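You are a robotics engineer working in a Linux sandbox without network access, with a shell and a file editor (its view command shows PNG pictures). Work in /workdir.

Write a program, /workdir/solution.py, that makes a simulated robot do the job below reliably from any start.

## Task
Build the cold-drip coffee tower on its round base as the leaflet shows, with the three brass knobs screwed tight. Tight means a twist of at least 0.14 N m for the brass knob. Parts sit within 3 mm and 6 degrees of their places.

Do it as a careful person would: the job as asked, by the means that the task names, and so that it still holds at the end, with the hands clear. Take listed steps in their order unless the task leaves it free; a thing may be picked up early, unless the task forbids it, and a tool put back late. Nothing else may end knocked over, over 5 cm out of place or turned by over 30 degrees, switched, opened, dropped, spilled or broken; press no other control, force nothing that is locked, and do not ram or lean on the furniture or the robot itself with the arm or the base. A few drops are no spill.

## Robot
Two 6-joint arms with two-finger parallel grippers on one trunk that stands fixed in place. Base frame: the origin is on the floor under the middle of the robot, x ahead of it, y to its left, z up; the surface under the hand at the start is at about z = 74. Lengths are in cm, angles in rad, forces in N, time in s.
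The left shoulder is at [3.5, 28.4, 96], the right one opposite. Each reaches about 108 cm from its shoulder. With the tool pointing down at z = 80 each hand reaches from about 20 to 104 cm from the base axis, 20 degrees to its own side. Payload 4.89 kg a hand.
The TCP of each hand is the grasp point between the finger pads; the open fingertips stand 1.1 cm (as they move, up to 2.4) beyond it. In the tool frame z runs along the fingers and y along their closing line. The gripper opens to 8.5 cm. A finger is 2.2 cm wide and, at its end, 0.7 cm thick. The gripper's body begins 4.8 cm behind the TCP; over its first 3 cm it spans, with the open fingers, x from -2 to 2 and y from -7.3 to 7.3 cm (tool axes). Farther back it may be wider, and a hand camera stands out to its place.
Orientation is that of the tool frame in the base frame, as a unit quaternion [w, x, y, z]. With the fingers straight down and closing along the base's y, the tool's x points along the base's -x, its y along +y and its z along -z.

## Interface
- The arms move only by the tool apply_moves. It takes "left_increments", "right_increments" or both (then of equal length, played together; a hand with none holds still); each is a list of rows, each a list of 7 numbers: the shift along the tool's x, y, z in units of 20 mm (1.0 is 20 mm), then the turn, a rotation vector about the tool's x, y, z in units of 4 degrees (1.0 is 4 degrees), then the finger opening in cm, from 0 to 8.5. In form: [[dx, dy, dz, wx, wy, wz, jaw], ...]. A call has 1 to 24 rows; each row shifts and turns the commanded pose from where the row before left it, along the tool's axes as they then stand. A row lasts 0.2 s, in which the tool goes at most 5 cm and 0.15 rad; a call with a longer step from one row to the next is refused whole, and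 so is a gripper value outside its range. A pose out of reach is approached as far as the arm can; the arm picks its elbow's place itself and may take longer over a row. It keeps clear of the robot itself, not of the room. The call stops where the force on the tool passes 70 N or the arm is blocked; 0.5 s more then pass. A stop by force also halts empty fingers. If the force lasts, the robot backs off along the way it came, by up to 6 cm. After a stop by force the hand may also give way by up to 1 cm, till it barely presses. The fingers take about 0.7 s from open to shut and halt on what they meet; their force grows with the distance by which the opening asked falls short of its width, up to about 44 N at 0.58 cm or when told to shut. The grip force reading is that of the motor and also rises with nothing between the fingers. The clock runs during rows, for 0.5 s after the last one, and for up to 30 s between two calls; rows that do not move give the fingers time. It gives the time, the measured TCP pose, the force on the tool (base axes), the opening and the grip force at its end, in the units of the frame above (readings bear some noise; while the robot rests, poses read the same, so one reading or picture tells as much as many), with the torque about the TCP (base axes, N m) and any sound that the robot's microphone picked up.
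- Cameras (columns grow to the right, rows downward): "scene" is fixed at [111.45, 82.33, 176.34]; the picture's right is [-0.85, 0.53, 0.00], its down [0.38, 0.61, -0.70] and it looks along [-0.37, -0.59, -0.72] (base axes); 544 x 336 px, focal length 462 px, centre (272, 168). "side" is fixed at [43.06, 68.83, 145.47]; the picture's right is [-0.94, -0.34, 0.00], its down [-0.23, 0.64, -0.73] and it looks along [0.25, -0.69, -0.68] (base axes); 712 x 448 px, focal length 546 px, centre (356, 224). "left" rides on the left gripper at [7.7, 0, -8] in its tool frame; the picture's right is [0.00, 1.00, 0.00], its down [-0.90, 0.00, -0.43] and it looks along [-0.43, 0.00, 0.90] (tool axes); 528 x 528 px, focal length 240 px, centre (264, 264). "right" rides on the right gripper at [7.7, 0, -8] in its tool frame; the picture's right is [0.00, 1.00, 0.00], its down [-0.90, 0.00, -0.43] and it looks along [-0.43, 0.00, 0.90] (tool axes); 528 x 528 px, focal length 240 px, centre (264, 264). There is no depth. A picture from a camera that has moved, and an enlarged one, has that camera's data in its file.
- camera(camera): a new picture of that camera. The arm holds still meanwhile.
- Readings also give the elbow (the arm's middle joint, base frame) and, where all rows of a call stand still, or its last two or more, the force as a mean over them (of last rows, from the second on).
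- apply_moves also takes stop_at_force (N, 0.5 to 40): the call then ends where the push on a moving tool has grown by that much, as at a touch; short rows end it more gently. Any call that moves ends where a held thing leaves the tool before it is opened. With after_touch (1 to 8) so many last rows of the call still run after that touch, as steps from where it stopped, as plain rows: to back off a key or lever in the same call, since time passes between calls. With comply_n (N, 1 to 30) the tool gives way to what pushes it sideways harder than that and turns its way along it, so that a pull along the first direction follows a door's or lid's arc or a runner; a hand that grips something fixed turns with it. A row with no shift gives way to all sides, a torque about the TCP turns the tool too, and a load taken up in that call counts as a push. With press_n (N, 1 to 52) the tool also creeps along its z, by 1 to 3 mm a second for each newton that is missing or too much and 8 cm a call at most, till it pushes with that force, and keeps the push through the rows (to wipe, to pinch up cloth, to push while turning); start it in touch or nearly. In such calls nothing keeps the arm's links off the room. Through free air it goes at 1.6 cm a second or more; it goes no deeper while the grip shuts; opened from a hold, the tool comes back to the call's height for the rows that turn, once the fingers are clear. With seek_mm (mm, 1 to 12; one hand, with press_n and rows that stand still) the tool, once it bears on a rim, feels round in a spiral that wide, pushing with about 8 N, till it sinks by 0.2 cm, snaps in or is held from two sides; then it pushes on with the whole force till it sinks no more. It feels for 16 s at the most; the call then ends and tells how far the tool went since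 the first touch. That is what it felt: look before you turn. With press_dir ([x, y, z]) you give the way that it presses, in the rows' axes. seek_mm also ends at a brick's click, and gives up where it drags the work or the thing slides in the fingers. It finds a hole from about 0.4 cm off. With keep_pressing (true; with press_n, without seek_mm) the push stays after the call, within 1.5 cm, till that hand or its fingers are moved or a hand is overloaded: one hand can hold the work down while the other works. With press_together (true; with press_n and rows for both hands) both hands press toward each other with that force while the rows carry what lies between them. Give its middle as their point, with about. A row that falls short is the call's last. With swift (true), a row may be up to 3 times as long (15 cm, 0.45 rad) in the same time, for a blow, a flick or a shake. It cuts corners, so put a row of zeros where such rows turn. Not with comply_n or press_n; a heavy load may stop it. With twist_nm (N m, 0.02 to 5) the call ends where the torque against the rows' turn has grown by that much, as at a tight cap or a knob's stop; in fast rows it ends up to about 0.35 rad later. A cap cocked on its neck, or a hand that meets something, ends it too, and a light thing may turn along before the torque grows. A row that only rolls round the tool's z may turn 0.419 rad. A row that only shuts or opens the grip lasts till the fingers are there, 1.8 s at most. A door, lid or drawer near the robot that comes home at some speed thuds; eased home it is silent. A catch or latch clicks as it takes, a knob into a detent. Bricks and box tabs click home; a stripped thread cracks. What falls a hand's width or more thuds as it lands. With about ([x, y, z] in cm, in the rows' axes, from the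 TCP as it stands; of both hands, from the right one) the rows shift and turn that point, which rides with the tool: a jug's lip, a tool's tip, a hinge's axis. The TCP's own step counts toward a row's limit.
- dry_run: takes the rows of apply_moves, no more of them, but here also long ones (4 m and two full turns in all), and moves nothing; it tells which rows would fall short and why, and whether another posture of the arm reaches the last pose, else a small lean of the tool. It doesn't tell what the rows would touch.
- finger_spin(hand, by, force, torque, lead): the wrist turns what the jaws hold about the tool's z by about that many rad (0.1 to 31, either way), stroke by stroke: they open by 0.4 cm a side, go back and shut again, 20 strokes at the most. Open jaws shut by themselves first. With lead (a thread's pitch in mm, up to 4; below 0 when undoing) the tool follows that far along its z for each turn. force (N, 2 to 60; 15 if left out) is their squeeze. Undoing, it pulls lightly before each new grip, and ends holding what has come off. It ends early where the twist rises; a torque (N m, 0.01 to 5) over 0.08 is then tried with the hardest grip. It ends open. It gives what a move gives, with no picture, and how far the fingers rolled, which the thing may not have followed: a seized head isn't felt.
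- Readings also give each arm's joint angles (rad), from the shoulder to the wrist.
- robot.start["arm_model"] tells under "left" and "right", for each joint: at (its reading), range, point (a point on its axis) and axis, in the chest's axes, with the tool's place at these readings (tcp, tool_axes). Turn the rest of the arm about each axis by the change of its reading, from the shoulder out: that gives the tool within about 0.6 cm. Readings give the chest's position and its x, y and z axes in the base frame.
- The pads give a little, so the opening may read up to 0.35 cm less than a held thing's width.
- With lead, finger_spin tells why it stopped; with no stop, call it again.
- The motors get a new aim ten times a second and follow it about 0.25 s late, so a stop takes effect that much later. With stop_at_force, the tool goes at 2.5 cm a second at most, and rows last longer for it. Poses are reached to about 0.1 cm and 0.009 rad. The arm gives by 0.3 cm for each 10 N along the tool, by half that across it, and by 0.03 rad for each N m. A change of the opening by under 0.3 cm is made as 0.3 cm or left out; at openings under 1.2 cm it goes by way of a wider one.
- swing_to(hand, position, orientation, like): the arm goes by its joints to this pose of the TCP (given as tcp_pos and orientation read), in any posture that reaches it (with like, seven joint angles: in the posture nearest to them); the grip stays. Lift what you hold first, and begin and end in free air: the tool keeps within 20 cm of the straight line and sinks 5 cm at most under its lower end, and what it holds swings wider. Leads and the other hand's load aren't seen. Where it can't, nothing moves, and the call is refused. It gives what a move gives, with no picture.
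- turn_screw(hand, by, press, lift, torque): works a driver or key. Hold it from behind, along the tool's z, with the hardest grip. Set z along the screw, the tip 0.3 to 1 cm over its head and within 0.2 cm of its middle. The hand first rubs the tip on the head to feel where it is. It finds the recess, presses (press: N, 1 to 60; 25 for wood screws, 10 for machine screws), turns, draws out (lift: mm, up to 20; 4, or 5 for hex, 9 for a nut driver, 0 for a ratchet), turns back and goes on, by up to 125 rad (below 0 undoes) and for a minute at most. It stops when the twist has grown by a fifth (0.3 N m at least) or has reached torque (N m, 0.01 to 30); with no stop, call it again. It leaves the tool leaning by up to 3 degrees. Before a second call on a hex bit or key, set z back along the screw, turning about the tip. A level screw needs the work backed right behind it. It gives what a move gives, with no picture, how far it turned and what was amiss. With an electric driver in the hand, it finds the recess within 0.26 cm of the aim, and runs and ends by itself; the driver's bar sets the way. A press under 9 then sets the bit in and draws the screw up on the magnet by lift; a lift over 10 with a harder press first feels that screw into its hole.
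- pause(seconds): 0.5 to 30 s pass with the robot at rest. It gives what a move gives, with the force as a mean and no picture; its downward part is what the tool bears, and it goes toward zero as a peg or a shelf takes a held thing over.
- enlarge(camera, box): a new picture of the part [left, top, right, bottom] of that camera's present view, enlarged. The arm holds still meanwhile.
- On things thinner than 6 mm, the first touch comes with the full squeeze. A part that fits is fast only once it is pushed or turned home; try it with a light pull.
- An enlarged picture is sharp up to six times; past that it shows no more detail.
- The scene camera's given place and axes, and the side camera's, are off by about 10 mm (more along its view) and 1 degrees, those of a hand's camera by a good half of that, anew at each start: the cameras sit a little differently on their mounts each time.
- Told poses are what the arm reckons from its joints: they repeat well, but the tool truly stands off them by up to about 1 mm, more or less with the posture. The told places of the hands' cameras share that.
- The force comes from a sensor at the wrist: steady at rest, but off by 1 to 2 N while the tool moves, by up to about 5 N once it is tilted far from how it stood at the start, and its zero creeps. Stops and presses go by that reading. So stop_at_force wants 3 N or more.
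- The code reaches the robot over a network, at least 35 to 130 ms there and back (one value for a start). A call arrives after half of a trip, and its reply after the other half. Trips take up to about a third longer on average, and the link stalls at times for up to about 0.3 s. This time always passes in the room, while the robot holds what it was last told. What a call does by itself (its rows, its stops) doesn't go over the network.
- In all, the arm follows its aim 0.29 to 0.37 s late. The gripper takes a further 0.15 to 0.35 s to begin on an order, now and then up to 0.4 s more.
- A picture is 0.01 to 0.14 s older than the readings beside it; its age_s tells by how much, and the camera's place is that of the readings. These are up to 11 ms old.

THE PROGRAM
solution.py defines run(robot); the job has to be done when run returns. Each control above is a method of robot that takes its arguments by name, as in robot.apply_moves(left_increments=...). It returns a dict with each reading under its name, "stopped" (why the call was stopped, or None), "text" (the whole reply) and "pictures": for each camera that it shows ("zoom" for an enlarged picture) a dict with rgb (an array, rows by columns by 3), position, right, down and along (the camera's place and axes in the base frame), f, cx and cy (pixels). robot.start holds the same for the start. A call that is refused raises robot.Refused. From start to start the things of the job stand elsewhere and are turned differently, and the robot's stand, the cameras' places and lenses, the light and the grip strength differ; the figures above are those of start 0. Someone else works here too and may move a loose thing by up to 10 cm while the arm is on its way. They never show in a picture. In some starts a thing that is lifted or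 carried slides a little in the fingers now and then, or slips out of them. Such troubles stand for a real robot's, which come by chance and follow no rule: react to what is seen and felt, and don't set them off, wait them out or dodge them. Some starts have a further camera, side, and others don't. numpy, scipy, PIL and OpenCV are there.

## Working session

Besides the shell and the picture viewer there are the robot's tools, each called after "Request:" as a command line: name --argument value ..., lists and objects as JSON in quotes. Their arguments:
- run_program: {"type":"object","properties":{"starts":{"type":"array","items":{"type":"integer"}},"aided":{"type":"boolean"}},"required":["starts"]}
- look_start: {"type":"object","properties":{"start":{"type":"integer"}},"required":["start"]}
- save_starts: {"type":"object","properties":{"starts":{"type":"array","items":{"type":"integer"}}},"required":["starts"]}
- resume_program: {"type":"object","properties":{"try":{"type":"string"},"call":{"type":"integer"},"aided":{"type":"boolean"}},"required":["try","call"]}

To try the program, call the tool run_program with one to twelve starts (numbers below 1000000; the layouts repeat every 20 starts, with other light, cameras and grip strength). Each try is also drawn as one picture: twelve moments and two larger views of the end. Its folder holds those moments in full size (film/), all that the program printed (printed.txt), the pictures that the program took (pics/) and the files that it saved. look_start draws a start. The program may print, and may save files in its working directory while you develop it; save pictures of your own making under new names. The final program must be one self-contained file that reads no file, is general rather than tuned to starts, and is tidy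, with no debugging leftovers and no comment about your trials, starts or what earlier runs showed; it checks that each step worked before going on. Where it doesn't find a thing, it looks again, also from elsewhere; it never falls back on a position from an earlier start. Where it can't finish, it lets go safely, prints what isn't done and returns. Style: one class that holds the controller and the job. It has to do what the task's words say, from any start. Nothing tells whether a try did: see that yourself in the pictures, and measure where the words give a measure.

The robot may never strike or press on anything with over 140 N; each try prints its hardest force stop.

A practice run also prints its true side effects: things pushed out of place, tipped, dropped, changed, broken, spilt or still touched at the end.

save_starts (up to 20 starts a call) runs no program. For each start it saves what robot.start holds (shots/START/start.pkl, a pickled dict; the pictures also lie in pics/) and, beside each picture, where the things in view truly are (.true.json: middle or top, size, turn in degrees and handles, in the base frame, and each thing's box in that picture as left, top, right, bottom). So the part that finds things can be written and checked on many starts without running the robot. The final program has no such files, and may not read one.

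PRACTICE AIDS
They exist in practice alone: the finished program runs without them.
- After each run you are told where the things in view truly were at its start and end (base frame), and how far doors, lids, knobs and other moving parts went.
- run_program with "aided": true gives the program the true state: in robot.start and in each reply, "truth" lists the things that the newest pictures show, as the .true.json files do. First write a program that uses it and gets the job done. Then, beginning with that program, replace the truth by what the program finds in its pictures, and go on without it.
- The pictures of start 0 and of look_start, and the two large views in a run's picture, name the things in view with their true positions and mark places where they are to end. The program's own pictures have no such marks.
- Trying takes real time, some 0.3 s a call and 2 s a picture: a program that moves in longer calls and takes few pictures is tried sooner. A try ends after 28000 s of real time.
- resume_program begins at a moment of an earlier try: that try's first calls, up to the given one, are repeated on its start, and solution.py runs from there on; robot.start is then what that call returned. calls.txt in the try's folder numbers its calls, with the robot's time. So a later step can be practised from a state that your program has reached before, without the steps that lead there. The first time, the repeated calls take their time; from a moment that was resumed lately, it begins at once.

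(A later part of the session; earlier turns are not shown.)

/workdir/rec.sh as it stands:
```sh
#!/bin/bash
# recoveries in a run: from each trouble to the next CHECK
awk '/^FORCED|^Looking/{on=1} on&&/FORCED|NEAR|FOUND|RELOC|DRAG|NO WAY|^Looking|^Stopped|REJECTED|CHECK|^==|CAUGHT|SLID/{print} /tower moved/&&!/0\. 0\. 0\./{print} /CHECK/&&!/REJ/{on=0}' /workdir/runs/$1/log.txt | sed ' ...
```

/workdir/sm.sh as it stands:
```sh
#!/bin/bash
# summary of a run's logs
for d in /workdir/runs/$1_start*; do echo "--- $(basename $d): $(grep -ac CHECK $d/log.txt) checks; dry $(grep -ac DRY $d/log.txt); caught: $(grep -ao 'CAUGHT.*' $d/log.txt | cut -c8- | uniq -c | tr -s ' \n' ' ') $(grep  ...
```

Request:
run_program --starts '[437,438,440,442,443,444,445,446,447,448,449,450]'

```text
start 437: the program ran to its end; ended at 1375 s after 815 calls; force stops 0; side effects: none; picture: runs/032_start437/film.png
truly, at the start (base frame, cm): tower base middle [68.0, -2.9, 75.2], turned -92.0 degrees; long post middle [58.6, 27.9, 83.2], turned -99.0 degrees; long post middle [57.6, 22.0, 83.2], turned -99.0 degrees; long post middle [56.7, 16.0, 83.2], turned -99.0 degrees; short post middle [52.6, 28.8, 82.4], turned -99.0 degrees; short post middle [51.7, 22.9, 82.4], turned -99.0 degrees; short post middle [50.8, 17.0, 82.4], turned -99.0 degrees; middle shelf middle [83.4, 26.1, 76.1], turned -95.0 degrees; top shelf middle [82.3, -22.7, 76.0], turned 178.0 degrees; cork coaster middle [88.9, 9.0, 74.6], turned -172.0 degrees; drip carafe middle [84.3, -1.3, 77.6], turned -58.0 degrees; funnel lid middle [62.1, -32.3, 74.9], turned 22.0 degrees; brew cylinder middle [62.2, -20.8, 78.3], turned 53.0 degrees; coffee basket middle [52.4, -36.1, 77.3], turned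 -7.0 degrees; shower disk middle [75.3, -38.0, 74.8], turned -164.0 degrees; water flask middle [53.7, -53.0, 79.0], turned 101.0 degrees
truly, at the end (base frame, cm): tower base middle [68.0, -2.9, 75.2], turned -92.0 degrees; long post middle [65.1, 2.6, 82.6], turned -152.0 degrees; long post middle [64.7, -8.2, 82.6], turned -124.0 degrees; long post middle [74.2, -3.2, 82.6], turned 0.0 degrees; short post middle [70.9, -8.4, 95.7], turned -156.0 degrees; short post middle [61.8, -2.6, 95.7], turned -6.0 degrees; short post middle [71.3, 2.3, 95.7], turned -36.0 degrees; middle shelf middle [68.0, -2.9, 89.6], turned -92.0 degrees; top shelf middle [68.0, -2.9, 100.5], turned -152.0 degrees; cork coaster middle [68.0, -2.9, 76.6], turned 166.0 degrees; drip carafe middle [68.0, -2.9, 80.8], turned -61.0 degrees; funnel lid middle [68.0, -3.0, 84.7], turned 19.0 degrees; brew cylinder middle [68.0, -2.9, 91.0], turned 50.0 degrees; coffee basket middle [68.0, -2.9, 93.1], turned 11.0 degrees; shower disk middle [68.1, -2.9, 96.6], turned -147.0 degrees; water flask middle [67.9, -2.9, 104.0], turned 117.0 degrees

start 438: the program ran to its end; ended at 1821 s after 915 calls; force stops 0; side effects: none; picture: runs/032_start438/film.png
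truly, at the start (base frame, cm): tower base middle [73.3, -3.1, 75.2], turned -81.0 degrees; long post middle [59.1, 27.1, 83.2], turned -80.0 degrees; long post middle [60.1, 21.2, 83.2], turned -80.0 degrees; long post middle [61.2, 15.3, 83.2], turned -80.0 degrees; short post middle [53.1, 26.0, 82.4], turned -80.0 degrees; short post middle [54.2, 20.1, 82.4], turned -80.0 degrees; short post middle [55.3, 14.2, 82.4], turned -80.0 degrees; middle shelf middle [79.3, 23.3, 76.3], turned 8.0 degrees; top shelf middle [83.1, -23.5, 76.2], turned -175.0 degrees; cork coaster middle [87.5, 7.9, 74.6], turned -98.0 degrees; drip carafe middle [74.2, -39.9, 77.6], turned 0.0 degrees; funnel lid middle [58.0, -23.8, 74.9], turned 37.0 degrees; brew cylinder middle [66.7, -20.2, 78.3], turned -175.0 degrees; coffee basket middle [56.4, -10.1, 77.3], turned 170.0 degrees; shower disk middle [68.2, -32.1, 74.8], turned 5.0 degrees; water flask middle [63.3, -57.6, 79.0], turned 20.0 degrees
truly, at the end (base frame, cm): tower base middle [73.3, -3.1, 75.2], turned -81.0 degrees; long post middle [71.1, -8.9, 82.6], turned -112.0 degrees; long post middle [69.4, 1.7, 82.6], turned -52.0 degrees; long post middle [79.4, -2.1, 82.6], turned 9.0 degrees; short post middle [77.2, -7.9, 95.7], turned -145.0 degrees; short post middle [67.2, -4.0, 95.7], turned 5.0 degrees; short post middle [75.5, 2.7, 95.7], turned -25.0 degrees; middle shelf middle [73.3, -3.1, 89.6], turned -21.0 degrees; top shelf middle [73.3, -3.1, 100.5], turned -141.0 degrees; cork coaster middle [73.3, -3.1, 76.6], turned -109.0 degrees; drip carafe middle [73.3, -3.1, 80.8], turned 30.0 degrees; funnel lid middle [73.2, -3.1, 84.7], turned 26.0 degrees; brew cylinder middle [73.3, -3.1, 91.0],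 turned -166.0 degrees; coffee basket middle [73.2, -3.1, 93.1], turned 178.0 degrees; shower disk middle [73.2, -3.0, 96.6], turned 34.0 degrees; water flask middle [73.4, -3.0, 104.0], turned 69.0 degrees

start 440: the program ran to its end; ended at 1907 s after 1115 calls; force stops 0; side effects: none; picture: runs/032_start440/film.png
truly, at the start (base frame, cm): tower base middle [72.4, -3.4, 75.2], turned -90.0 degrees; long post middle [65.2, 27.7, 83.2], turned -112.0 degrees; long post middle [62.9, 22.1, 83.2], turned -112.0 degrees; long post middle [60.7, 16.5, 83.2], turned -112.0 degrees; short post middle [59.6, 29.9, 82.4], turned -112.0 degrees; short post middle [57.3, 24.4, 82.4], turned -112.0 degrees; short post middle [55.1, 18.8, 82.4], turned -112.0 degrees; middle shelf middle [87.1, 33.2, 75.7], turned 97.0 degrees; top shelf middle [84.6, -24.0, 75.9], turned -5.0 degrees; cork coaster middle [86.2, 7.4, 74.6], turned 102.0 degrees; drip carafe middle [64.7, -21.1, 77.6], turned 172.0 degrees; funnel lid middle [56.3, -18.1, 74.9], turned 104.0 degrees; brew cylinder middle [63.7, -29.2, 78.3], turned 171.0 degrees; coffee basket middle [65.5, -48.7, 77.3], turned 64.0 degrees; shower disk middle [56.4, -45.4, 74.8], turned 114.0 degrees; water flask middle [88.2, -38.7, 79.0], turned 33.0 degrees
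truly, at the end (base frame, cm): tower base middle [72.4, -3.4, 75.2], turned -90.0 degrees; long post middle [78.6, -3.4, 82.6], turned -179.0 degrees; long post middle [69.3, 2.0, 82.6], turned 120.0 degrees; long post middle [69.3, -8.8, 82.6], turned -120.0 degrees; short post middle [75.5, 2.0, 95.7], turned 146.0 degrees; short post middle [66.2, -3.4, 95.7], turned 176.0 degrees; short post middle [75.5, -8.7, 95.7], turned -154.0 degrees; middle shelf middle [72.4, -3.4, 89.6], turned 90.0 degrees; top shelf middle [72.4, -3.4, 100.5], turned -30.0 degrees; cork coaster middle [72.4, -3.4, 76.6], turned 103.0 degrees; drip carafe middle [72.4, -3.4, 80.8], turned 152.0 degrees; brew cylinder middle [72.4, -3.3, 91.0], turned -169.0 degrees; coffee basket middle [72.5, -3.4, 93.1], turned 83.0 degrees; shower disk middle [72.5, -3.4, 96.6], turned 134.0 degrees; water flask middle [72.4, -3.4, 104.0], turned 52.0 degrees; valve stem middle [72.3, -3.3, 105.9], turned -120.0 degrees

start 442: the program ran to its end; ended at 1477 s after 834 calls; force stops 0; side effects: none; picture: runs/032_start442/film.png
truly, at the start (base frame, cm): tower base middle [67.5, 10.7, 75.2], turned -81.0 degrees; long post middle [59.3, 38.9, 83.2], turned -78.0 degrees; long post middle [60.5, 33.0, 83.2], turned -78.0 degrees; long post middle [61.8, 27.2, 83.2], turned -78.0 degrees; short post middle [53.4, 37.7, 82.4], turned -78.0 degrees; short post middle [54.7, 31.8, 82.4], turned -78.0 degrees; short post middle [55.9, 25.9, 82.4], turned -78.0 degrees; middle shelf middle [77.5, 42.7, 75.8], turned -86.0 degrees; top shelf middle [90.6, -18.7, 76.1], turned -53.0 degrees; cork coaster middle [85.3, -0.9, 74.6], turned 132.0 degrees; drip carafe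 middle [54.3, 0.7, 77.6], turned 6.0 degrees; funnel lid middle [54.8, -7.7, 74.9], turned -138.0 degrees; brew cylinder middle [70.9, -6.7, 78.3], turned 9.0 degrees; coffee basket middle [58.2, -36.4, 77.3], turned -127.0 degrees; shower disk middle [62.1, -15.8, 74.8], turned 26.0 degrees; water flask middle [67.8, -34.3, 79.0], turned -39.0 degrees
truly, at the end (base frame, cm): tower base middle [67.5, 10.7, 75.2], turned -81.0 degrees; long post middle [65.3, 4.9, 82.6], turned -112.0 degrees; long post middle [63.6, 15.5, 82.6], turned -51.0 degrees; long post middle [73.6, 11.7, 82.6], turned 9.0 degrees; short post middle [71.4, 5.9, 95.7], turned -55.0 degrees; short post middle [61.4, 9.8, 95.7], turned 5.0 degrees; short post middle [69.8, 16.5, 95.7], turned -25.0 degrees; middle shelf middle [67.5, 10.7, 89.6], turned -141.0 degrees; top shelf middle [67.5, 10.7, 100.5], turned -21.0 degrees; cork coaster middle [67.5, 10.7, 76.6], turned 142.0 degrees; drip carafe middle [67.6, 10.7, 80.8], turned 15.0 degrees; funnel lid middle [67.6, 10.7, 84.7], turned -129.0 degrees; brew cylinder middle [67.5, 10.7, 91.0], turned 17.0 degrees; coffee basket middle [67.6, 10.8, 93.1], turned -98.0 degrees; water flask middle [67.5, 10.7, 104.0], turned -10.0 degrees; valve stem middle [67.5, 10.7, 105.9], turned -91.0 degrees

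start 443: the program ran to its end; ended at 1715 s after 1007 calls; force stops 0; side effects: none; picture: runs/032_start443/film.png
truly, at the start (base frame, cm): tower base middle [72.3, -2.2, 75.2], turned -75.0 degrees; long post middle [61.4, 26.9, 83.2], turned -80.0 degrees; long post middle [62.4, 21.0, 83.2], turned -80.0 degrees; long post middle [63.5, 15.1, 83.2], turned -80.0 degrees; short post middle [55.5, 25.9, 82.4], turned -80.0 degrees; short post middle [56.5, 20.0, 82.4], turned -80.0 degrees; short post middle [57.6, 14.1, 82.4], turned -80.0 degrees; middle shelf middle [79.5, 31.2, 75.9], turned -180.0 degrees; top shelf middle [86.1, -22.7, 76.3], turned 115.0 degrees; cork coaster middle [91.6, 7.6, 74.6], turned -132.0 degrees; drip carafe middle [70.4, -20.1, 77.6], turned -67.0 degrees; funnel lid middle [71.5, -36.1, 74.9], turned -136.0 degrees; brew cylinder middle [61.8, -23.8, 78.3], turned -128.0 degrees; coffee basket middle [61.3, -37.8, 77.3], turned -162.0 degrees; shower disk middle [80.9, -50.7, 74.8], turned -22.0 degrees; water flask middle [89.1, -41.0, 79.0], turned 49.0 degrees
truly, at the end (base frame, cm): tower base middle [72.3, -2.2, 75.2], turned -75.0 degrees; long post middle [70.7, -8.2, 82.6], turned -106.0 degrees; long post middle [67.9, 2.1, 82.6], turned -45.0 degrees; long post middle [78.3, -0.6, 82.6], turned 16.0 degrees; short post middle [76.7, -6.6, 95.7], turned -139.0 degrees; short post middle [66.3, -3.8, 95.7], turned 11.0 degrees; short post middle [73.9, 3.8, 95.7], turned -19.0 degrees; middle shelf middle [72.3, -2.2, 89.6], turned 165.0 degrees; top shelf middle [72.3, -2.2, 100.5], turned 105.0 degrees; cork coaster middle [72.3, -2.3, 76.6], turned -137.0 degrees; drip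 carafe middle [72.4, -2.2, 80.8], turned -68.0 degrees; funnel lid middle [72.4, -2.2, 84.7], turned -122.0 degrees; brew cylinder middle [72.4, -2.2, 91.0], turned -133.0 degrees; coffee basket middle [72.4, -2.2, 93.1], turned -147.0 degrees; shower disk middle [72.4, -2.2, 96.6], turned 2.0 degrees; water flask middle [72.3, -2.2, 104.0], turned 63.0 degrees

start 444: the program ran to its end; ended at 1856 s after 1065 calls; force stops 0; side effects: none; picture: runs/032_start444/film.png
truly, at the start (base frame, cm): tower base middle [71.9, 17.1, 75.2], turned -76.0 degrees; long post middle [56.8, 45.6, 83.2], turned -76.0 degrees; long post middle [58.2, 39.7, 83.2], turned -76.0 degrees; long post middle [59.7, 33.9, 83.2], turned -76.0 degrees; short post middle [51.0, 44.1, 82.4], turned -76.0 degrees; short post middle [52.4, 38.3, 82.4], turned -76.0 degrees; short post middle [53.8, 32.5, 82.4], turned -76.0 degrees; middle shelf middle [75.0, 51.0, 75.8], turned -14.0 degrees; top shelf middle [88.5, -5.9, 76.3], turned -99.0 degrees; cork coaster middle [69.4, 32.3, 74.6], turned -79.0 degrees; drip carafe middle [62.3, -3.3, 77.6], turned -90.0 degrees; funnel lid middle [59.2, 7.0, 74.9], turned -97.0 degrees; brew cylinder middle [82.0, -34.6, 78.3], turned -115.0 degrees; coffee basket middle [60.1, -11.9, 77.3], turned -76.0 degrees; shower disk middle [80.5, -25.5, 74.8], turned -62.0 degrees; water flask middle [66.6, -18.1, 79.0], turned 173.0 degrees
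truly, at the end (base frame, cm): tower base middle [71.9, 17.1, 75.2], turned -76.0 degrees; long post middle [70.2, 11.1, 82.6], turned -106.0 degrees; long post middle [67.6, 21.5, 82.6], turned -46.0 degrees; long post middle [77.9, 18.6, 82.6], turned 14.0 degrees; short post middle [76.2, 12.7, 95.7], turned -50.0 degrees; short post middle [65.9, 15.6, 95.7], turned 10.0 degrees; short post middle [73.6, 23.1, 95.7], turned -20.0 degrees; middle shelf middle [71.9, 17.1, 89.6], turned -16.0 degrees; top shelf middle [71.9, 17.1, 100.5], turned -136.0 degrees; cork coaster middle [71.9, 17.1, 76.6], turned -124.0 degrees; drip carafe middle [71.9, 17.1, 80.8], turned -76.0 degrees; funnel lid middle [72.0, 17.1, 84.7], turned -83.0 degrees; brew cylinder middle [71.9, 17.1, 91.0], turned -81.0 degrees; coffee basket middle [71.9, 17.2, 93.1], turned -41.0 degrees; shower disk middle [71.9, 17.1, 96.6], turned -28.0 degrees; water flask middle [71.9, 17.1, 104.0], turned -172.0 degrees

start 445: the program ran to its end; ended at 1301 s after 780 calls; force stops 0; side effects: none; picture: runs/032_start445/film.png
truly, at the start (base frame, cm): tower base middle [58.2, -3.7, 75.2], turned -104.0 degrees; long post middle [53.7, 28.7, 83.2], turned -88.0 degrees; long post middle [53.9, 22.7, 83.2], turned -88.0 degrees; long post middle [54.2, 16.7, 83.2], turned -88.0 degrees; short post middle [47.7, 28.5, 82.4], turned -88.0 degrees; short post middle [47.9, 22.5, 82.4], turned -88.0 degrees; short post middle [48.2, 16.5, 82.4], turned -88.0 degrees; middle shelf middle [75.7, 20.6, 76.2], turned 118.0 degrees; top shelf middle [77.5, -26.4, 75.9], turned -97.0 degrees; cork coaster middle [81.5, -5.5, 74.6], turned 53.0 degrees; drip carafe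 middle [64.5, -41.8, 77.6], turned -119.0 degrees; funnel lid middle [49.1, -18.9, 74.9], turned -109.0 degrees; brew cylinder middle [55.1, -27.8, 78.3], turned 6.0 degrees; coffee basket middle [45.7, -36.2, 77.3], turned -106.0 degrees; shower disk middle [59.8, -56.9, 74.8], turned 96.0 degrees; water flask middle [54.4, -45.0, 79.0], turned -128.0 degrees
truly, at the end (base frame, cm): tower base middle [58.2, -3.7, 75.2], turned -104.0 degrees; long post middle [64.3, -5.2, 82.6], turned -105.0 degrees; long post middle [53.9, -8.2, 82.6], turned -44.0 degrees; long post middle [56.5, 2.2, 82.6], turned -74.0 degrees; short post middle [62.5, 0.8, 95.7], turned -48.0 degrees; short post middle [60.0, -9.6, 95.7], turned -78.0 degrees; short post middle [52.2, -2.2, 95.7], turned -18.0 degrees; middle shelf middle [58.2, -3.7, 89.6], turned 136.0 degrees; top shelf middle [58.2, -3.7, 100.5], turned -44.0 degrees; cork coaster middle [58.2, -3.7, 76.6], turned 39.0 degrees; drip carafe middle [58.3, -3.6, 80.8], turned -93.0 degrees; funnel lid middle [58.2, -3.6, 84.7], turned -84.0 degrees; brew cylinder middle [58.2, -3.7, 91.0], turned 12.0 degrees; coffee basket middle [58.1, -3.7, 93.1], turned -79.0 degrees; shower disk middle [58.1, -3.7, 96.6], turned 142.0 degrees; water flask middle [58.3, -3.7, 104.0], turned -102.0 degrees

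start 446: the program ran to its end; ended at 1493 s after 863 calls; force stops 0; side effects: none; picture: runs/032_start446/film.png
truly, at the start (base frame, cm): tower base middle [68.2, -17.4, 75.2], turned -105.0 degrees; long post middle [65.9, 14.6, 83.2], turned -93.0 degrees; long post middle [65.6, 8.6, 83.2], turned -93.0 degrees; long post middle [65.3, 2.6, 83.2], turned -93.0 degrees; short post middle [59.9, 14.9, 82.4], turned -93.0 degrees; short post middle [59.6, 8.9, 82.4], turned -93.0 degrees; short post middle [59.3, 2.9, 82.4], turned -93.0 degrees; middle shelf middle [88.7, 5.3, 76.3], turned -126.0 degrees; top shelf middle [76.2, -45.6, 75.8], turned 136.0 degrees; cork coaster middle [85.2, -16.5, 74.6], turned 133.0 degrees; drip carafe middle [57.2, -32.9, 77.6], turned -102.0 degrees; funnel lid middle [48.8, -31.2, 74.9], turned -120.0 degrees; brew cylinder middle [56.1, -43.3, 78.3], turned -102.0 degrees; coffee basket middle [65.0, -63.3, 77.3], turned 168.0 degrees; shower disk middle [48.9, -40.8, 74.8], turned 76.0 degrees; water flask middle [58.1, -53.2, 79.0], turned -102.0 degrees
truly, at the end (base frame, cm): tower base middle [68.2, -17.4, 75.2], turned -105.0 degrees; long post middle [74.2, -19.0, 82.6], turned -106.0 degrees; long post middle [63.8, -21.7, 82.6], turned -45.0 degrees; long post middle [66.6, -11.4, 82.6], turned -73.0 degrees; short post middle [72.6, -13.0, 95.7], turned -139.0 degrees; short post middle [69.8, -23.4, 95.7], turned -79.0 degrees; short post middle [62.2, -15.8, 95.7], turned -19.0 degrees; middle shelf middle [68.2, -17.4, 89.6], turned -165.0 degrees; top shelf middle [68.2, -17.4, 100.5], turned -165.0 degrees; cork coaster middle [68.1, -17.4, 76.6], turned 138.0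 degrees; drip carafe middle [68.2, -17.4, 80.8], turned -97.0 degrees; funnel lid middle [68.2, -17.4, 84.7], turned -115.0 degrees; brew cylinder middle [68.2, -17.4, 91.0], turned -57.0 degrees; coffee basket middle [68.3, -17.4, 93.1], turned -163.0 degrees; shower disk middle [68.4, -17.4, 96.6], turned 103.0 degrees; water flask middle [68.2, -17.3, 104.0], turned -78.0 degrees

start 447: the program ran to its end; ended at 1863 s after 924 calls; force stops 0; side effects: none; picture: runs/032_start447/film.png
truly, at the start (base frame, cm): tower base middle [74.4, 3.6, 75.2], turned -96.0 degrees; long post middle [63.8, 31.2, 83.2], turned -99.0 degrees; long post middle [62.8, 25.3, 83.2], turned -99.0 degrees; long post middle [61.9, 19.4, 83.2], turned -99.0 degrees; short post middle [57.9, 32.2, 82.4], turned -99.0 degrees; short post middle [56.9, 26.3, 82.4], turned -99.0 degrees; short post middle [55.9, 20.4, 82.4], turned -99.0 degrees; middle shelf middle [87.5, 27.0, 76.3], turned -44.0 degrees; top shelf middle [80.7, -36.8, 75.6], turned 152.0 degrees; cork coaster middle [94.4, 19.1, 74.6], turned 152.0 degrees; drip carafe middle [54.0, -22.8, 77.6], turned -168.0 degrees; funnel lid middle [56.7, -12.0, 74.9], turned 66.0 degrees; brew cylinder middle [56.8, -2.8, 78.3], turned -24.0 degrees; coffee basket middle [55.8, -32.0, 77.3], turned 14.0 degrees; shower disk middle [63.2, -40.5, 74.8], turned 48.0 degrees; water flask middle [64.0, -23.2, 79.0], turned -8.0 degrees
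truly, at the end (base frame, cm): tower base middle [74.4, 3.6, 75.2], turned -96.0 degrees; long post middle [71.9, 9.3, 82.6], turned -155.0 degrees; long post middle [70.8, -1.4, 82.6], turned -126.0 degrees; long post middle [80.6, 3.0, 82.6], turned -96.0 degrees; short post middle [78.1, 8.6, 95.7], turned -130.0 degrees; short post middle [76.9, -2.1, 95.7], turned -70.0 degrees; short post middle [68.3, 4.2, 95.7], turned -10.0 degrees; middle shelf middle [74.4, 3.6, 89.6], turned -36.0 degrees; top shelf middle [74.4, 3.6, 100.5], turned -156.0 degrees; cork coaster middle [74.4, 3.6, 76.6], turned 166.0 degrees; drip carafe middle [74.5, 3.7, 80.8], turned -173.0 degrees; funnel lid middle [74.5, 3.6, 84.7], turned 121.0 degrees; brew cylinder middle [74.5, 3.6, 91.0], turned -30.0 degrees; coffee basket middle [74.4, 3.6, 93.1], turned 28.0 degrees; shower disk middle [74.4, 3.6, 96.6], turned 62.0 degrees; water flask middle [74.3, 3.7, 104.0], turned -14.0 degrees

start 448: the program ran to its end; ended at 2130 s after 1181 calls; force stops 0; side effects: none; picture: runs/032_start448/film.png
truly, at the start (base frame, cm): tower base middle [76.6, -5.2, 75.2], turned -94.0 degrees; long post middle [70.9, 31.8, 83.2], turned -72.0 degrees; long post middle [72.8, 26.1, 83.2], turned -72.0 degrees; long post middle [74.6, 20.4, 83.2], turned -72.0 degrees; short post middle [65.2, 29.9, 82.4], turned -72.0 degrees; short post middle [67.1, 24.2, 82.4], turned -72.0 degrees; short post middle [68.9, 18.5, 82.4], turned -72.0 degrees; middle shelf middle [90.8, 15.6, 76.1], turned 48.0 degrees; top shelf middle [78.5, -34.2, 76.1], turned -63.0 degrees; cork coaster middle [88.3, 10.2, 74.6], turned -175.0 degrees; drip carafe middle [63.1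, -18.6, 77.6], turned -102.0 degrees; funnel lid middle [51.9, -37.4, 74.9], turned 133.0 degrees; brew cylinder middle [61.8, -26.6, 78.3], turned -14.0 degrees; coffee basket middle [53.6, -17.2, 77.3], turned -165.0 degrees; shower disk middle [59.5, -51.4, 74.8], turned 139.0 degrees; water flask middle [60.7, -37.6, 79.0], turned 179.0 degrees
truly, at the end (base frame, cm): tower base middle [76.6, -5.2, 75.2], turned -94.0 degrees; long post middle [82.7, -5.6, 82.6], turned -4.0 degrees; long post middle [73.1, -10.3, 82.6], turned -34.0 degrees; long post middle [73.8, 0.4, 82.6], turned -62.0 degrees; short post middle [80.0, 0.0, 95.7], turned -128.0 degrees; short post middle [79.3, -10.7, 95.7], turned -68.0 degrees; short post middle [70.4, -4.7, 95.7], turned -7.0 degrees; middle shelf middle [76.5, -5.2, 89.6], turned 26.0 degrees; top shelf middle [76.5, -5.2, 100.5], turned -34.0 degrees; cork coaster middle [76.6, -5.2, 76.6], turned -179.0 degrees; drip carafe middle [76.6, -5.2, 80.8], turned -86.0 degrees; brew cylinder middle [76.6, -5.2, 91.0], turned -19.0 degrees; coffee basket middle [76.5, -5.2, 93.1], turned -149.0 degrees; shower disk middle [76.4, -5.1, 96.6], turned 155.0 degrees; water flask middle [76.5, -5.1, 104.0], turned -165.0 degrees; valve stem middle [76.4, -5.2, 105.9], turned -83.0 degrees

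start 449: the program ran to its end; ended at 1546 s after 945 calls; force stops 0; side effects: none; picture: runs/032_start449/film.png
truly, at the start (base frame, cm): tower base middle [68.4, 7.6, 75.2], turned -92.0 degrees; long post middle [63.3, 37.6, 83.2], turned -93.0 degrees; long post middle [62.9, 31.6, 83.2], turned -93.0 degrees; long post middle [62.6, 25.6, 83.2], turned -93.0 degrees; short post middle [57.3, 38.0, 82.4], turned -93.0 degrees; short post middle [56.9, 32.0, 82.4], turned -93.0 degrees; short post middle [56.6, 26.0, 82.4], turned -93.0 degrees; middle shelf middle [76.6, 43.4, 74.7], turned -91.0 degrees; top shelf middle [85.7, -20.9, 76.3], turned 81.0 degrees; cork coaster middle [87.2, -6.9, 74.6], turned 0.0 degrees; drip carafe middle [67.8, -8.1, 77.6], turned -83.0 degrees; funnel lid middle [53.6, -15.0, 74.9], turned -127.0 degrees; brew cylinder middle [57.6, -45.4, 78.3], turned 9.0 degrees; coffee basket middle [66.1, -40.1, 77.3], turned -18.0 degrees; shower disk middle [51.1, -26.3, 74.8], turned 172.0 degrees; water flask middle [59.4, -25.9, 79.0], turned -28.0 degrees
truly, at the end (base frame, cm): tower base middle [68.4, 7.6, 75.2], turned -92.0 degrees; long post middle [74.5, 7.3, 82.6], turned -92.0 degrees; long post middle [65.0, 2.3, 82.6], turned -123.0 degrees; long post middle [65.5, 13.0, 82.6], turned -63.0 degrees; short post middle [71.2, 2.0, 95.7], turned -157.0 degrees; short post middle [62.2, 7.9, 95.7], turned -7.0 degrees; short post middle [71.7, 12.8, 95.7], turned -37.0 degrees; middle shelf middle [68.4, 7.5, 89.6], turned -93.0 degrees; top shelf middle [68.4, 7.5, 100.5], turned 87.0 degrees; cork coaster middle [68.4, 7.6, 76.6], turned -22.0 degrees; drip carafe middle [68.4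, 7.4, 80.8], turned -87.0 degrees; funnel lid middle [68.4, 7.3, 84.7], turned -143.0 degrees; brew cylinder middle [68.3, 7.6, 91.0], turned 27.0 degrees; coffee basket middle [68.3, 7.7, 93.1], turned -1.0 degrees; shower disk middle [68.3, 7.7, 96.6], turned 169.0 degrees; water flask middle [68.4, 7.5, 104.0], turned -30.0 degrees

start 450: the program ran to its end; ended at 1312 s after 761 calls; force stops 0; side effects: none; picture: runs/032_start450/film.png
truly, at the start (base frame, cm): tower base middle [61.1, -7.7, 75.2], turned -80.0 degrees; long post middle [56.2, 23.8, 83.2], turned -99.0 degrees; long post middle [55.3, 17.9, 83.2], turned -99.0 degrees; long post middle [54.4, 11.9, 83.2], turned -99.0 degrees; short post middle [50.3, 24.7, 82.4], turned -99.0 degrees; short post middle [49.4, 18.8, 82.4], turned -99.0 degrees; short post middle [48.5, 12.8, 82.4], turned -99.0 degrees; middle shelf middle [74.7, 13.6, 75.9], turned -168.0 degrees; top shelf middle [80.3, -27.1, 76.3], turned -72.0 degrees; cork coaster middle [82.7, -7.4, 74.6], turned -153.0 degrees; drip carafe middle [57.6, -25.4, 77.6], turned -81.0 degrees; funnel lid middle [48.9, -24.0, 74.9], turned 99.0 degrees; brew cylinder middle [66.7, -33.7, 78.3], turned -82.0 degrees; coffee basket middle [74.6, -44.0, 77.3], turned 110.0 degrees; shower disk middle [49.9, -43.5, 74.8], turned -155.0 degrees; water flask middle [61.6, -62.9, 79.0], turned 36.0 degrees
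truly, at the end (base frame, cm): tower base middle [61.1, -7.7, 75.2], turned -80.0 degrees; long post middle [58.9, -13.5, 82.6], turned -111.0 degrees; long post middle [57.1, -2.9, 82.6], turned -50.0 degrees; long post middle [67.2, -6.6, 82.6], turned 12.0 degrees; short post middle [65.0, -12.4, 95.7], turned -144.0 degrees; short post middle [54.9, -8.7, 95.7], turned 6.0 degrees; short post middle [63.2, -1.8, 95.7], turned -24.0 degrees; middle shelf middle [61.0, -7.7, 89.6], turned 160.0 degrees; top shelf middle [61.0, -7.7, 100.5], turned -20.0 degrees; cork coaster middle [61.0, -7.7, 76.6], turned -163.0 degrees; drip carafe middle [61.1, -7.6, 80.8], turned -71.0 degrees; funnel lid middle [61.1, -7.7, 84.7], turned 110.0 degrees; brew cylinder middle [61.0, -7.7, 91.0], turned -51.0 degrees; coffee basket middle [61.0, -7.6, 93.1], turned 122.0 degrees; shower disk middle [61.0, -7.6, 96.6], turned -144.0 degrees; water flask middle [61.0, -7.6, 104.0], turned 86.0 degrees
```

```bash
cd /workdir; ./sm.sh 032; grep -a TIGHT runs/032_start*/log.txt | head; cat runs/032_start*/printed.txt | sort | uniq -c; tail -qn2 runs/032_start*/log.txt | grep -av ^calls | uniq -c
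```

```text
--- 032_start437: 20 checks; dry 0; caught:  calls 815 real 4631 s cpu 136
Looking again: the knob is not where it was.
--- 032_start438: 20 checks; dry 0; caught:  2 knob  calls 915 real 6806 s cpu 154
Looking again: the middle shelf slipped out of the fingers.
--- 032_start440: 22 checks; dry 1; caught:  calls 1115 real 6110 s cpu 279
   inspect funnel q0.70 mm[4.32 3.63 0.21] lean 0.6 REJECTED
Looking again: the funnel has left its place.
   inspect carafe q0.26 mm[-5.06  0.17  0.16] lean 0.5 REJECTED
Looking again: the middle shelf is not where it was.
--- 032_start442: 20 checks; dry 0; caught:  calls 834 real 4941 s cpu 142
--- 032_start443: 20 checks; dry 0; caught:  1 flask  calls 1007 real 5322 s cpu 212
Looking again: the knob slipped out of the fingers.
--- 032_start444: 20 checks; dry 0; caught:  1 coaster 1 long post 1 flask  calls 1065 real 5920 s cpu 222
Looking again: the middle shelf is not where it was.
Looking again: the knob slipped out of the fingers.
--- 032_start445: 20 checks; dry 0; caught:  5 flask lid  calls 780 real 4882 s cpu 147
--- 032_start446: 20 checks; dry 0; caught:  5 flask lid  calls 863 real 5164 s cpu 171
Looking again: the basket is not where it was.
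--- 032_start447: 20 checks; dry 0; caught:  1 long post 6 knob  calls 924 real 7337 s cpu 151
--- 032_start448: 20 checks; dry 1; caught:  4 long post  calls 1181 real 6394 s cpu 307
Looking again: the carafe is not where it was.
Looking again: the long post slipped out of the fingers.
--- 032_start449: 22 checks; dry 0; caught:  calls 945 real 5148 s cpu 159
   inspect carafe q0.42 mm[2.25 0.49 0.23] lean 0.4 REJECTED
Looking again: the carafe has left its place.
--- 032_start450: 20 checks; dry 0; caught:  1 flask lid  calls 761 real 4668 s cpu 134
     12 The tower is built and its knobs are tight.
```

```bash
cd /workdir && awk '/^== carafe/{on=1} /^== long post/{on=0} /inspect/{print} /^== middle/{exit} on' runs/032_start449/log.txt | sed 's/  */ /g' | cut -c1-140 | head -90
```

```text
== carafe #168 t237 cpu30 right grade 17.5 pick [67.6 -8. 80.6] lean [ 0. -0.] yaw 20 goal [68.2 7.6 77.1] axis [ 0. -0. 1.] lean [0. 0.] ya
 fit carafe [171] q0.70 d[-0.31 -0.83 -0.01] r[0. 0. 0.]
 fit carafe [174] q0.70 d[-0.19 -0.15 -0.02] r[ 0. -0. -0.]
 gap 5.63 F[0.2, -0.1, 0.6]
 joint base [180, 181] q0.83 d[ 0.2 -0.34 -0.01] r[-0. 0. 0.] 
 joint carafe [180, 181] q0.62 d[-0.6 -0.1 0.23] r[-0.1 0.3 -0. ] 0.86
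 hand carafe q0.62 mm[0.3 0.1 0.1] r[ 0. 0.3 -0. ]
 joint base [183, 184] q0.86 d[ 0.03 0.23 -0.07] r[0. 0. 0.1] 
 joint carafe [183, 184] q0.62 d[-0.13 0.08 0.02] r[ 0. 0. -0.] 0.88
 hand carafe q0.62 mm[ 0.1 0.1 -0. ] r[-0. 0. 0.]
 #187 apply_ {'stop_at_force': 5.0} z83.76 F[1.1, 0.5, 0.7] gap5.63 stopped in row 13 
 over seat 0.11 
 release over seat 0.11
 joint base [190, 191] q0.87 d[0.14 0.2 0.01] r[-0. 0. 0.] 
 joint carafe [190, 191] q0.73 d[ 0.04 -0.04 0.87] r[-0.1 0.5 -0. ] 0.88
 CHECK carafe q0.72 mm[ 0.06 -0.09 0.57] lean 0.0 
== funnel #191 t264 cpu32 right grade 16.4 pick [ 53.4 -14.9 76.9] lean [-0. 0.] yaw 20 goal [68.2 7.6 83.7] axis [0. 0. 1.] lean [0. 0.] ya
 fit funnel [194] q0.90 d[-1.57 -0.71 0.01] r[ 0. -0. 0.]
 fit funnel [197] q0.90 d[-0.31 -0.19 -0. ] r[0. 0. 0.]
 gap 5.63 F[0.8, -0.1, 0.5]
 joint carafe [205, 206] q0.59 d[ 0.2 0.04 -0.19] r[-0. -0. -0.] 
 joint funnel [205, 206] q0.65 d[-0.08 0.01 0.06] r[-0. 0.1 0. ] 0.60
 hand funnel q0.65 mm[-0.3 0.3 -0.2] r[ 0. 0.3 -0. ]
 joint carafe [208, 209] q0.57 d[0.13 0.02 0.02] r[-0. -0. -0.] 
 joint funnel [208, 209] q0.69 d[-0.41 -0.11 0.09] r[ 0. -0.1 -0. ] 0.54
 hand funnel q0.69 mm[ 0.4 0. -0.1] r[ 0. -0.1 -0. ]
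 over seat 0.25 
 #215 apply_ {'stop_at_force': 5.0} z86.70 F[0.9, -0.2, 1.9] gap5.63 stopped in row 4 ( 
 over seat 0.25 
 #216 apply_ {'press_n': 12.0} z86.68 F[-0.4, -1.5, 10.7] gap5.63 
 release over seat 0.23
 joint carafe [219, 220] q0.56 d[0.1 0.03 0.09] r[-0. 0. 0.] 
 joint funnel [219, 220] q0.85 d[1.69 0.47 1.86] r[-0.5 -0.5 -0. ] 0.70
 CHECK funnel q0.77 mm[ 0.42 -0.1 0.8 ] lean 0.0 
 inspect carafe q0.42 mm[2.25 0.49 0.23] lean 0.4 REJECTED
 inspect long post q0.80 mm[-0. 0.09 0.2 ] lean 0.0 
 inspect long post q0.70 mm[-0.45 0.41 0.29] lean 0.0 
 inspect long post q0.72 mm[-0.32 -0.01 0.22] lean 0.0 
 inspect coaster q0.51 mm[-0.99 -0.29 0.24] lean 0.0 
 inspect long post q0.77 mm[0. 0.18 0.24] lean 0.0 
 inspect long post q0.70 mm[-0.58 0.54 0.18] lean 0.0 
 inspect long post q0.74 mm[-0.39 -0.03 0.17] lean 0.0 
== carafe #350 t475 cpu58 left grade 11.5 pick [68.4 7.9 83.9] lean [ -0. -16.] yaw -62 goal [68.2 7.6 77.1] axis [ 0. -0. 1.] lean [ 0. -16
 fit carafe [353] q0.85 d[0.82 0.61 0.7 ] r[ 0.2 -0.2 -0. ]
 fit carafe [356] q0.70 d[9.27 6.1 0.11] r[-0.1 -0.3 -0. ]
 gap 5.68 F[0.3, -0.4, 3.0]
 joint base [362, 363] q0.83 d[ 1. -0.44 -0.07] r[ 0. -0. 0.] 
 joint carafe [362, 363] q0.60 d[-0. -0.03 0.01] r[0. 0.1 0. ] 0.84
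 hand carafe q0.60 mm[-1. 0.2 0.7] r[ 0.1 0.8 -0. ]
 joint base [365, 366] q0.85 d[0.1 0.04 0.08] r[ 0. -0. -0.] 
 joint carafe [365, 366] q0.58 d[ 0.11 -0.5 0.31] r[-0.1 -0. -0. ] 0.84
 hand carafe q0.58 mm[-0.4 -0.1 -0.2] r[ 0. -0.1 -0. ]
 #371 apply_ {'stop_at_force': 5.0} z84.07 F[0.8, 0.1, 1.8] gap5.68 stopped in row 10 
 over seat 0.18 
 release over seat 0.18
 joint base [374, 375] q0.84 d[-0.25 -0.27 0.05] r[ 0. -0. 0.] 
 joint carafe [374, 375] q0.67 d[-0.12 -1.13 1.55] r[-0.1 0.1 -0. ] 0.83
 CHECK carafe q0.54 mm[ 0.15 -0.83 1.56] lean 0.0 
== funnel #375 t505 cpu60 left grade 14.2 pick [84.1 20. 77.1] lean [-0. -8.] yaw -7 goal [68.3 7.5 83.8] axis [0. 0. 1.] lean [-0. -8.] yaw
 fit funnel [380] q0.91 d[-0.89 -0.99 0.01] r[-0. -0. 0.]
 fit funnel [383] q0.87 d[-0.37 0.09 0. ] r[-0. -0. -0.]
 gap 5.76 F[-0.1, -0.1, 1.0]
 joint carafe [391, 392] q0.71 d[-0.04 0.09 0.27] r[0. 0. 0.] 
 joint funnel [391, 392] q0.80 d[-0.15 0.19 0.2 ] r[ 0.1 0.1 -0. ] 0.70
 hand funnel q0.80 mm[ 0.3 -0.2 -0.3] r[ 0. -0.2 -0. ]
 joint carafe [394, 395] q0.67 d[-0.01 0.01 0.01] r[ 0. -0. 0.] 
 joint funnel [394, 395] q0.79 d[-0.04 0.23 -0.26] r[-0.3 -0.1 -0. ] 0.67
 hand funnel q0.79 mm[0.3 0.1 0.2] r[ 0. -0.3 -0. ]
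 over seat 0.16 
 #400 apply_ {'stop_at_force': 5.0} z86.84 F[0.6, -0.3, 1.5] gap5.76 stopped in row 5 ( 
 over seat -0.06 
 release over seat -0.06
 joint carafe [403, 404] q0.76 d[-0.02 0.03 0.1 ] r[ 0. -0. -0.] 
 joint funnel [403, 404] q0.88 d[-0.1 -0.24 -0.07] r[ 0.5 -0.1 0. ] 0.76
 CHECK funnel q0.80 mm[-0.11 -0.13 -1.18] lean 0.0 
 joint base [408, 409] q0.83 d[-0.72 0.96 0.34] r[0. 0. 0.] 
 joint carafe [408, 409] q0.62 d[-0.14 -0.14 -1.09] r[-0.6 -0.3 0. ] 0.82
 inspect carafe q0.53 mm[ 1.08 -1.57 1.91] lean 0.0 
 inspect carafe q0.53 mm[ 1.08 -1.57 1.91] lean 0.0 
 joint carafe [410, 411] q0.61 d[ 0.24 0.44 -0.27] r[-0. -0. -0.] 
 joint funnel [410, 411] q0.71 d[-0.15 -0.19 -0.71] r[-0.4 0.8 0. ] 0.62
 inspect funnel q0.64 mm[ 0.18 -0.81 -0.48] lean 0.0 
 inspect funnel q0.64 mm[ 0.18 -0.81 -0.48] lean 0.0 
 joint base [412, 413] q0.77 d[ 0. -0.15 -0.04] r[ 0. 0. -0.] 
 joint long post [412, 413] q0.91 d[0.2 0.24 0.22] r[-0. 0. 0.] 0.78
 inspect long post q0.79 mm[0.1 0.38 0.21] lean 0.0 
 inspect long post q0.79 mm[0.1 0.38 0.21] lean 0.0 
 joint base [414, 415] q0.81 d[-0.05 -0.14 0.07] r[ 0. 0. -0.] 
 joint long post [414, 415] q0.88 d[0.16 0.15 0.25] r[-0.6 0.2 0.1] 0.81
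 inspect long post q0.74 mm[-0.59 0.48 0.23] lean 0.0 
```

```bash
cd /workdir && awk '/^== carafe/{on=1} /^== long post/{on=0} /inspect/{print} /^Looking/{exit} on' runs/032_start440/log.txt | sed 's/  */ /g' | cut -c1-140 | head -50; grep -ah "inspect carafe" runs/03[02]_start*/log.txt | sed 's/  */ /g' | cut -c17-50 | paste - - -
```

```text
== carafe #104 t155 cpu27 right grade 17.3 pick [ 64.6 -21. 80.6] lean [ 0. -0.] yaw 40 goal [72.5 -3.4 77.2] axis [-0. -0. 1.] lean [ 0. -0
 fit carafe [107] q0.71 d[0.44 0.58 0.02] r[-0. 0. 0.]
 fit carafe [110] q0.59 d[0.08 0.03 0.01] r[ 0. -0. -0.]
 gap 5.74 F[0.1, 0.0, 0.3]
 joint base [116, 117] q0.91 d[-1.11 1.28 -0.17] r[0. 0. 0.2] 
 joint carafe [116, 117] q0.69 d[-0.64 0.03 0.45] r[-0.1 0.1 -0. ] 0.92
 hand carafe q0.69 mm[ 0.8 1.1 -0.3] r[ 0.1 -0.2 0. ]
 joint base [119, 120] q0.92 d[0.14 0.08 0.09] r[ 0. 0. -0.] 
 joint carafe [119, 120] q0.70 d[0.05 0.07 0.26] r[-0. 0. -0.] 0.93
 hand carafe q0.70 mm[-0.1 0.1 -0.3] r[0. 0. 0.]
 #123 apply_ {'stop_at_force': 5.0} z83.84 F[0.2, -0.2, 0.8] gap5.74 stopped in row 11 
 over seat 0.08 
 release over seat 0.08
 joint base [126, 127] q0.93 d[-0.09 -0.39 -0.35] r[ 0. 0. -0.] 
 joint carafe [126, 127] q0.86 d[-0.46 -0.33 0.48] r[-0.4 -0. -0. ] 0.92
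 CHECK carafe q0.79 mm[-0.24 0.18 0.61] lean 0.0 
== funnel #127 t182 cpu30 right grade 16.5 pick [ 56.3 -18. 76.9] lean [0. 0.] yaw 20 goal [72.3 -3.3 83.8] axis [0. 0. 1.] lean [0. 0.] yaw
 fit funnel [130] q0.73 d[-0.56 0.73 0. ] r[-0. 0. 0.]
 fit funnel [133] q0.72 d[0.07 0.37 0. ] r[ 0. 0. -0.]
 gap 5.74 F[-0.5, 0.3, 0.7]
 joint carafe [141, 142] q0.83 d[-0.01 -0. 0.08] r[-0. -0. -0.] 
 joint funnel [141, 142] q0.86 d[-0.36 0.08 0.45] r[-0.1 0.1 0. ] 0.84
 hand funnel q0.86 mm[ 0.6 1.1 -0.5] r[ 0.1 -0.4 0. ]
 joint carafe [144, 145] q0.84 d[ 0.1 0.04 -0.27] r[-0. -0. 0.] 
 joint funnel [144, 145] q0.82 d[-0.14 -0.14 0.11] r[-0.1 0.3 0. ] 0.84
 hand funnel q0.82 mm[ 0.1 -0.1 -0.1] r[ 0. 0.3 -0. ]
 over seat 0.13 
 release over seat 0.13
 joint carafe [153, 154] q0.88 d[ 0.09 0.05 -0.26] r[-0. -0. 0.] 
 joint funnel [153, 154] q0.86 d[-0.12 0.72 0.35] r[-0.2 -0.2 0. ] 0.90
 CHECK funnel q0.77 mm[-0.38 0.33 0.21] lean 0.0 
 inspect carafe q0.58 mm[0.31 0.18 0.7 ] lean 0.0 
 inspect funnel q0.70 mm[4.32 3.63 0.21] lean 0.6 REJECTED
 inspect long post q0.83 mm[0.18 0.56 0.8 ] lean 0.0 
 inspect long post q0.81 mm[-0.18 0.12 0.48] lean 0.0 
 inspect long post q0.82 mm[0.24 0.46 0.33] lean 0.0 
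q0.60 mm[-0.09 -0.66 0.73] lean 0.	q0.74 mm[-0.18 -0.89 0.54] lean 0.	q0.60 mm[-0.02 0.58 0.47] lean 0.0
q0.52 mm[0.97 0.98 0.89] lean 0.0 	q0.68 mm[0.11 0.28 0.39] lean 0.0 	q0.40 mm[-0.51 -0.08 0.48] lean 0.
q0.42 mm[ 0.56 -0.17 0.52] lean 0.	q0.79 mm[-0.28 -0.08 0.62] lean 0.	q0.61 mm[ 0.13 -0.81 0.68] lean 0.
q0.55 mm[-0.74 -0.68 0.79] lean 0.	q0.58 mm[ 1.87 -0.91 0.82] lean 1.	q0.68 mm[0.65 0.29 0.66] lean 0.0 
q0.66 mm[-0.61 -0.29 0.43] lean 0.	q0.54 mm[-0.45 -0.27 0.88] lean 0.	q0.48 mm[0.74 0.14 0.71] lean 0.0 
q0.68 mm[0.68 0.54 0.69] lean 0.0 	q0.69 mm[0.22 1.15 0.71] lean 0.0 	q0.68 mm[0.29 0.98 0.68] lean 0.0 
q0.58 mm[0.31 0.18 0.7 ] lean 0.0 	q0.26 mm[-5.06 0.17 0.16] lean 0.5	q0.53 mm[0.3 0.19 0.41] lean 0.0 
q0.71 mm[0.26 0.15 0.36] lean 0.0 	q0.70 mm[0.23 0.11 0.3 ] lean 0.0 	q0.51 mm[ 0.03 -0.9 0.75] lean 0.0
q0.63 mm[ 0.01 -0.54 0.53] lean 0.	q0.65 mm[0.77 0.53 0.67] lean 0.0 	q0.77 mm[0.75 0.5 0.7 ] lean 0.0 
q0.66 mm[0.83 0.26 0.77] lean 0.0 	q0.54 mm[-0.88 0. 0.46] lean 0.0 	q0.65 mm[0.13 0.21 0.51] lean 0.0 
q0.58 mm[-0.16 -0.25 0.9 ] lean 0.	q0.73 mm[-0.7 -0.55 0.68] lean 0.0	q0.80 mm[-0.85 -0.26 0.72] lean 0.
q0.42 mm[2.25 0.49 0.23] lean 0.4 	q0.53 mm[ 1.08 -1.57 1.91] lean 0.	q0.61 mm[-0.27 0.03 0.4 ] lean 0.0
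```

```bash
cd /workdir && ./rec.sh 032_start449 14; ./rec.sh 032_start440 24; grep -a -B2 "REJECTED" runs/032_start449/log.txt runs/032_start440/log.txt | sed 's/  */ /g' | cut -c1-150; cat lg.py | tail -30
```

```text
Looking again: the carafe has left its place.
 RELOCATE at 314 funnel mid[68.4 7.6 84.6] axis[0 0 1] q0.77
== funnel #314 t415 left grade 14.6 pick [68.3 7.8 86.8] lean [0 -8] yaw -62 goal [84.2 20 74.3] axis [0 0 1] lean [0 -8] yaw -20
 NEAR [84.2 20 74.3] [340, 344, 348] funnel mid[84.3 20 74.9] axis[0 0 1] q0.74 
== carafe #350 t475 left grade 11.5 pick [68.4 7.9 83.9] lean [0 -16] yaw -62 goal [68.2 7.6 77.1] axis [0 0 1] lean [0 -16] yaw -62
 CHECK carafe q0.54 mm[0.15 -0.83 1.56] lean 0.0 
Looking again: the funnel has left its place.
 inspect carafe q0.26 mm[-5.06 0.17 0.16] lean 0.5 REJECTED
 NEAR [40.2 48.7 74 ] [285, 289, 293] carafe mid[40.5 46.1 78.6] axis[0.77 0 0.64] q0.22 
 NEAR [58.2 -73.3 74 ] [301, 305, 309] carafe mid[60.2 -75.6 78 ] axis[0.01 -0.93 0.37] q0.20 
 NEAR [46 48.9 74 ] [315, 319, 323] carafe mid[51.1 46.2 78.2] axis[0.9 0 0.43] q0.22 
 NEAR [72.4 -3.2 76.5] [330, 334, 338] carafe mid[72.4 -3.1 80.8] axis[-0.01 0.01 1 ] q0.41 
 NEAR [87.2 33.4 76.3] [344, 348, 352] carafe mid[95.8 29.8 81.2] axis[-0.76 0.3 -0.58] q0.18 
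 NEAR [84.6 -23.9 76.7] [360, 364, 368] carafe mid[92.5 -26.2 81.2] axis[-0.78 0.23 -0.58] q0.18 
 NEAR [72.4 -3.1 77.1] [372, 376, 380] carafe mid[72.4 -3.1 80.8] axis[-0.01 0.01 1 ] q0.44 
 FOUND ['carafe mid[72.4 -3.1 80.8] axis[-0.01 0.01 1 ] q0.44']
 RELOCATE at 380 funnel mid[72.4 -3 84.8] axis[-0.01 -0.01 1 ] q0.70
== funnel #382 t610 left grade 14.8 pick [72.3 -2.9 86.9] lean [1 -8] yaw -60 goal [86.2 11.4 74.3] axis [0 0 1] lean [0 -8] yaw -20
 NEAR [86.2 11.4 74.3] [407, 411, 415] funnel mid[86.4 11.4 74.9] axis[0 0 1] q0.71 
== carafe #417 t660 left grade 12.9 pick [72.3 -3 83.9] lean [0 -8] yaw -60 goal [72.4 -3.2 77.3] axis [0 0 1] lean [0 -8] yaw -60
 CHECK carafe q0.76 mm[0.1 0.2 0.57] lean 0.0 
Looking again: the middle shelf is not where it was.
 NEAR [89 43.2 74 ] [531, 535, 539] middle shelf mid[89.4 39.6 74.7] axis[0 0 1] q0.78 
 FOUND ['middle shelf mid[89.4 39.6 74.7] axis[0 0 1] q0.78']
== middle shelf #557 t815 left grade 17.5 pick [89.9 44.6 76.1] lean [0 -0] yaw -6 goal [72.5 -3.3 89 ] axis [0 0 1] lean [0 0] yaw -19
 CHECK middle shelf q0.88 mm[-0.12 -0.13 -0.17] lean 0.0 
runs/032_start449/log.txt- joint base [297, 298] q0.82 d[-0.85 0.25 0.06] r[0. 0. 0.] 
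runs/032_start449/log.txt- joint carafe [297, 298] q0.64 d[ 0.73 0.79 -0.15] r[-0.2 0.3 0. ] 0.82
runs/032_start449/log.txt: inspect carafe q0.42 mm[2.25 0.49 0.23] lean 0.4 REJECTED
--
runs/032_start440/log.txt- joint carafe [242, 243] q0.55 d[-0. 0.3 -0.14] r[-0. -0. 0.] 
runs/032_start440/log.txt- joint funnel [242, 243] q0.80 d[ 2.03 0.99 -1.25] r[ 0.4 -0.4 0. ] 0.58
runs/032_start440/log.txt: inspect funnel q0.70 mm[4.32 3.63 0.21] lean 0.6 REJECTED
--
runs/032_start440/log.txt- joint base [252, 253] q0.86 d[0.11 0.04 0.05] r[ 0. -0. -0.] 
runs/032_start440/log.txt- joint carafe [252, 253] q0.41 d[ 0.29 0.13 -0.04] r[ 0.1 -0.5 -0. ] 0.85
runs/032_start440/log.txt: inspect carafe q0.26 mm[-5.06 0.17 0.16] lean 0.5 REJECTED
from dv import *
import functools
@functools.cache
def load(run):
    L,S=pickle.load(open(f'/workdir/runs/{run}/log.pkl','rb')); return L,S
import functools,os
@functools.cache
def paths(run):
    ns=[e[1] for e in load(run)[0] if e[0]=='call' and e[2]=='enlarge']
    fs=sorted(glob.glob(f'/workdir/runs/{run}/pics/*_zoom.png'),key=lambda f:int(os.path.basename(f).split('_')[0]))
    if len(fs)!=len(ns): print('count',len(fs),len(ns))
    return dict(zip(ns[::-1],fs[::-1]))
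def path_of(run,n): return paths(run)[n]
def view_of(run,d):
    v=Record(**d); v.rgb=np.array(Image.open(path_of(run,v.n)).convert('RGB')); v.image=colour_planes(v.rgb); return v
def views(run,L): return {e[1]['n']:e[1] for e in L if e[0]=='view'}
def show(run,ns,w=None,cols=4,scale=1):
    L,S=load(run); ims=[]
    for n in ns:
        fs=[e for e in L if e[0]=='fit' and any(v['n']==n for v in e[1])]
        if not fs: ims.append(view_of(run,views(run,L)[n]).rgb); continue
        a=None
        for e in fs:
            v=view_of(run,[v for v in e[1] if v['n']==n][0])
            if a is not None: v.rgb=a
            a=draw(v,[(SHAPES[e[2]],e[4][0])],1,[part_at(*t) for t in e[8]])
        ims.append(a)
    grid([i[::-1,::-1] for i in ims],min(cols,len(ims)),w=w)
if __name__=='__main__':
    import sys; show(sys.argv[1],[int(x) for x in sys.argv[2:]],cols=3 if len(sys.argv)<9 else 4,w=None if len(sys.argv)<9 else 440)
```

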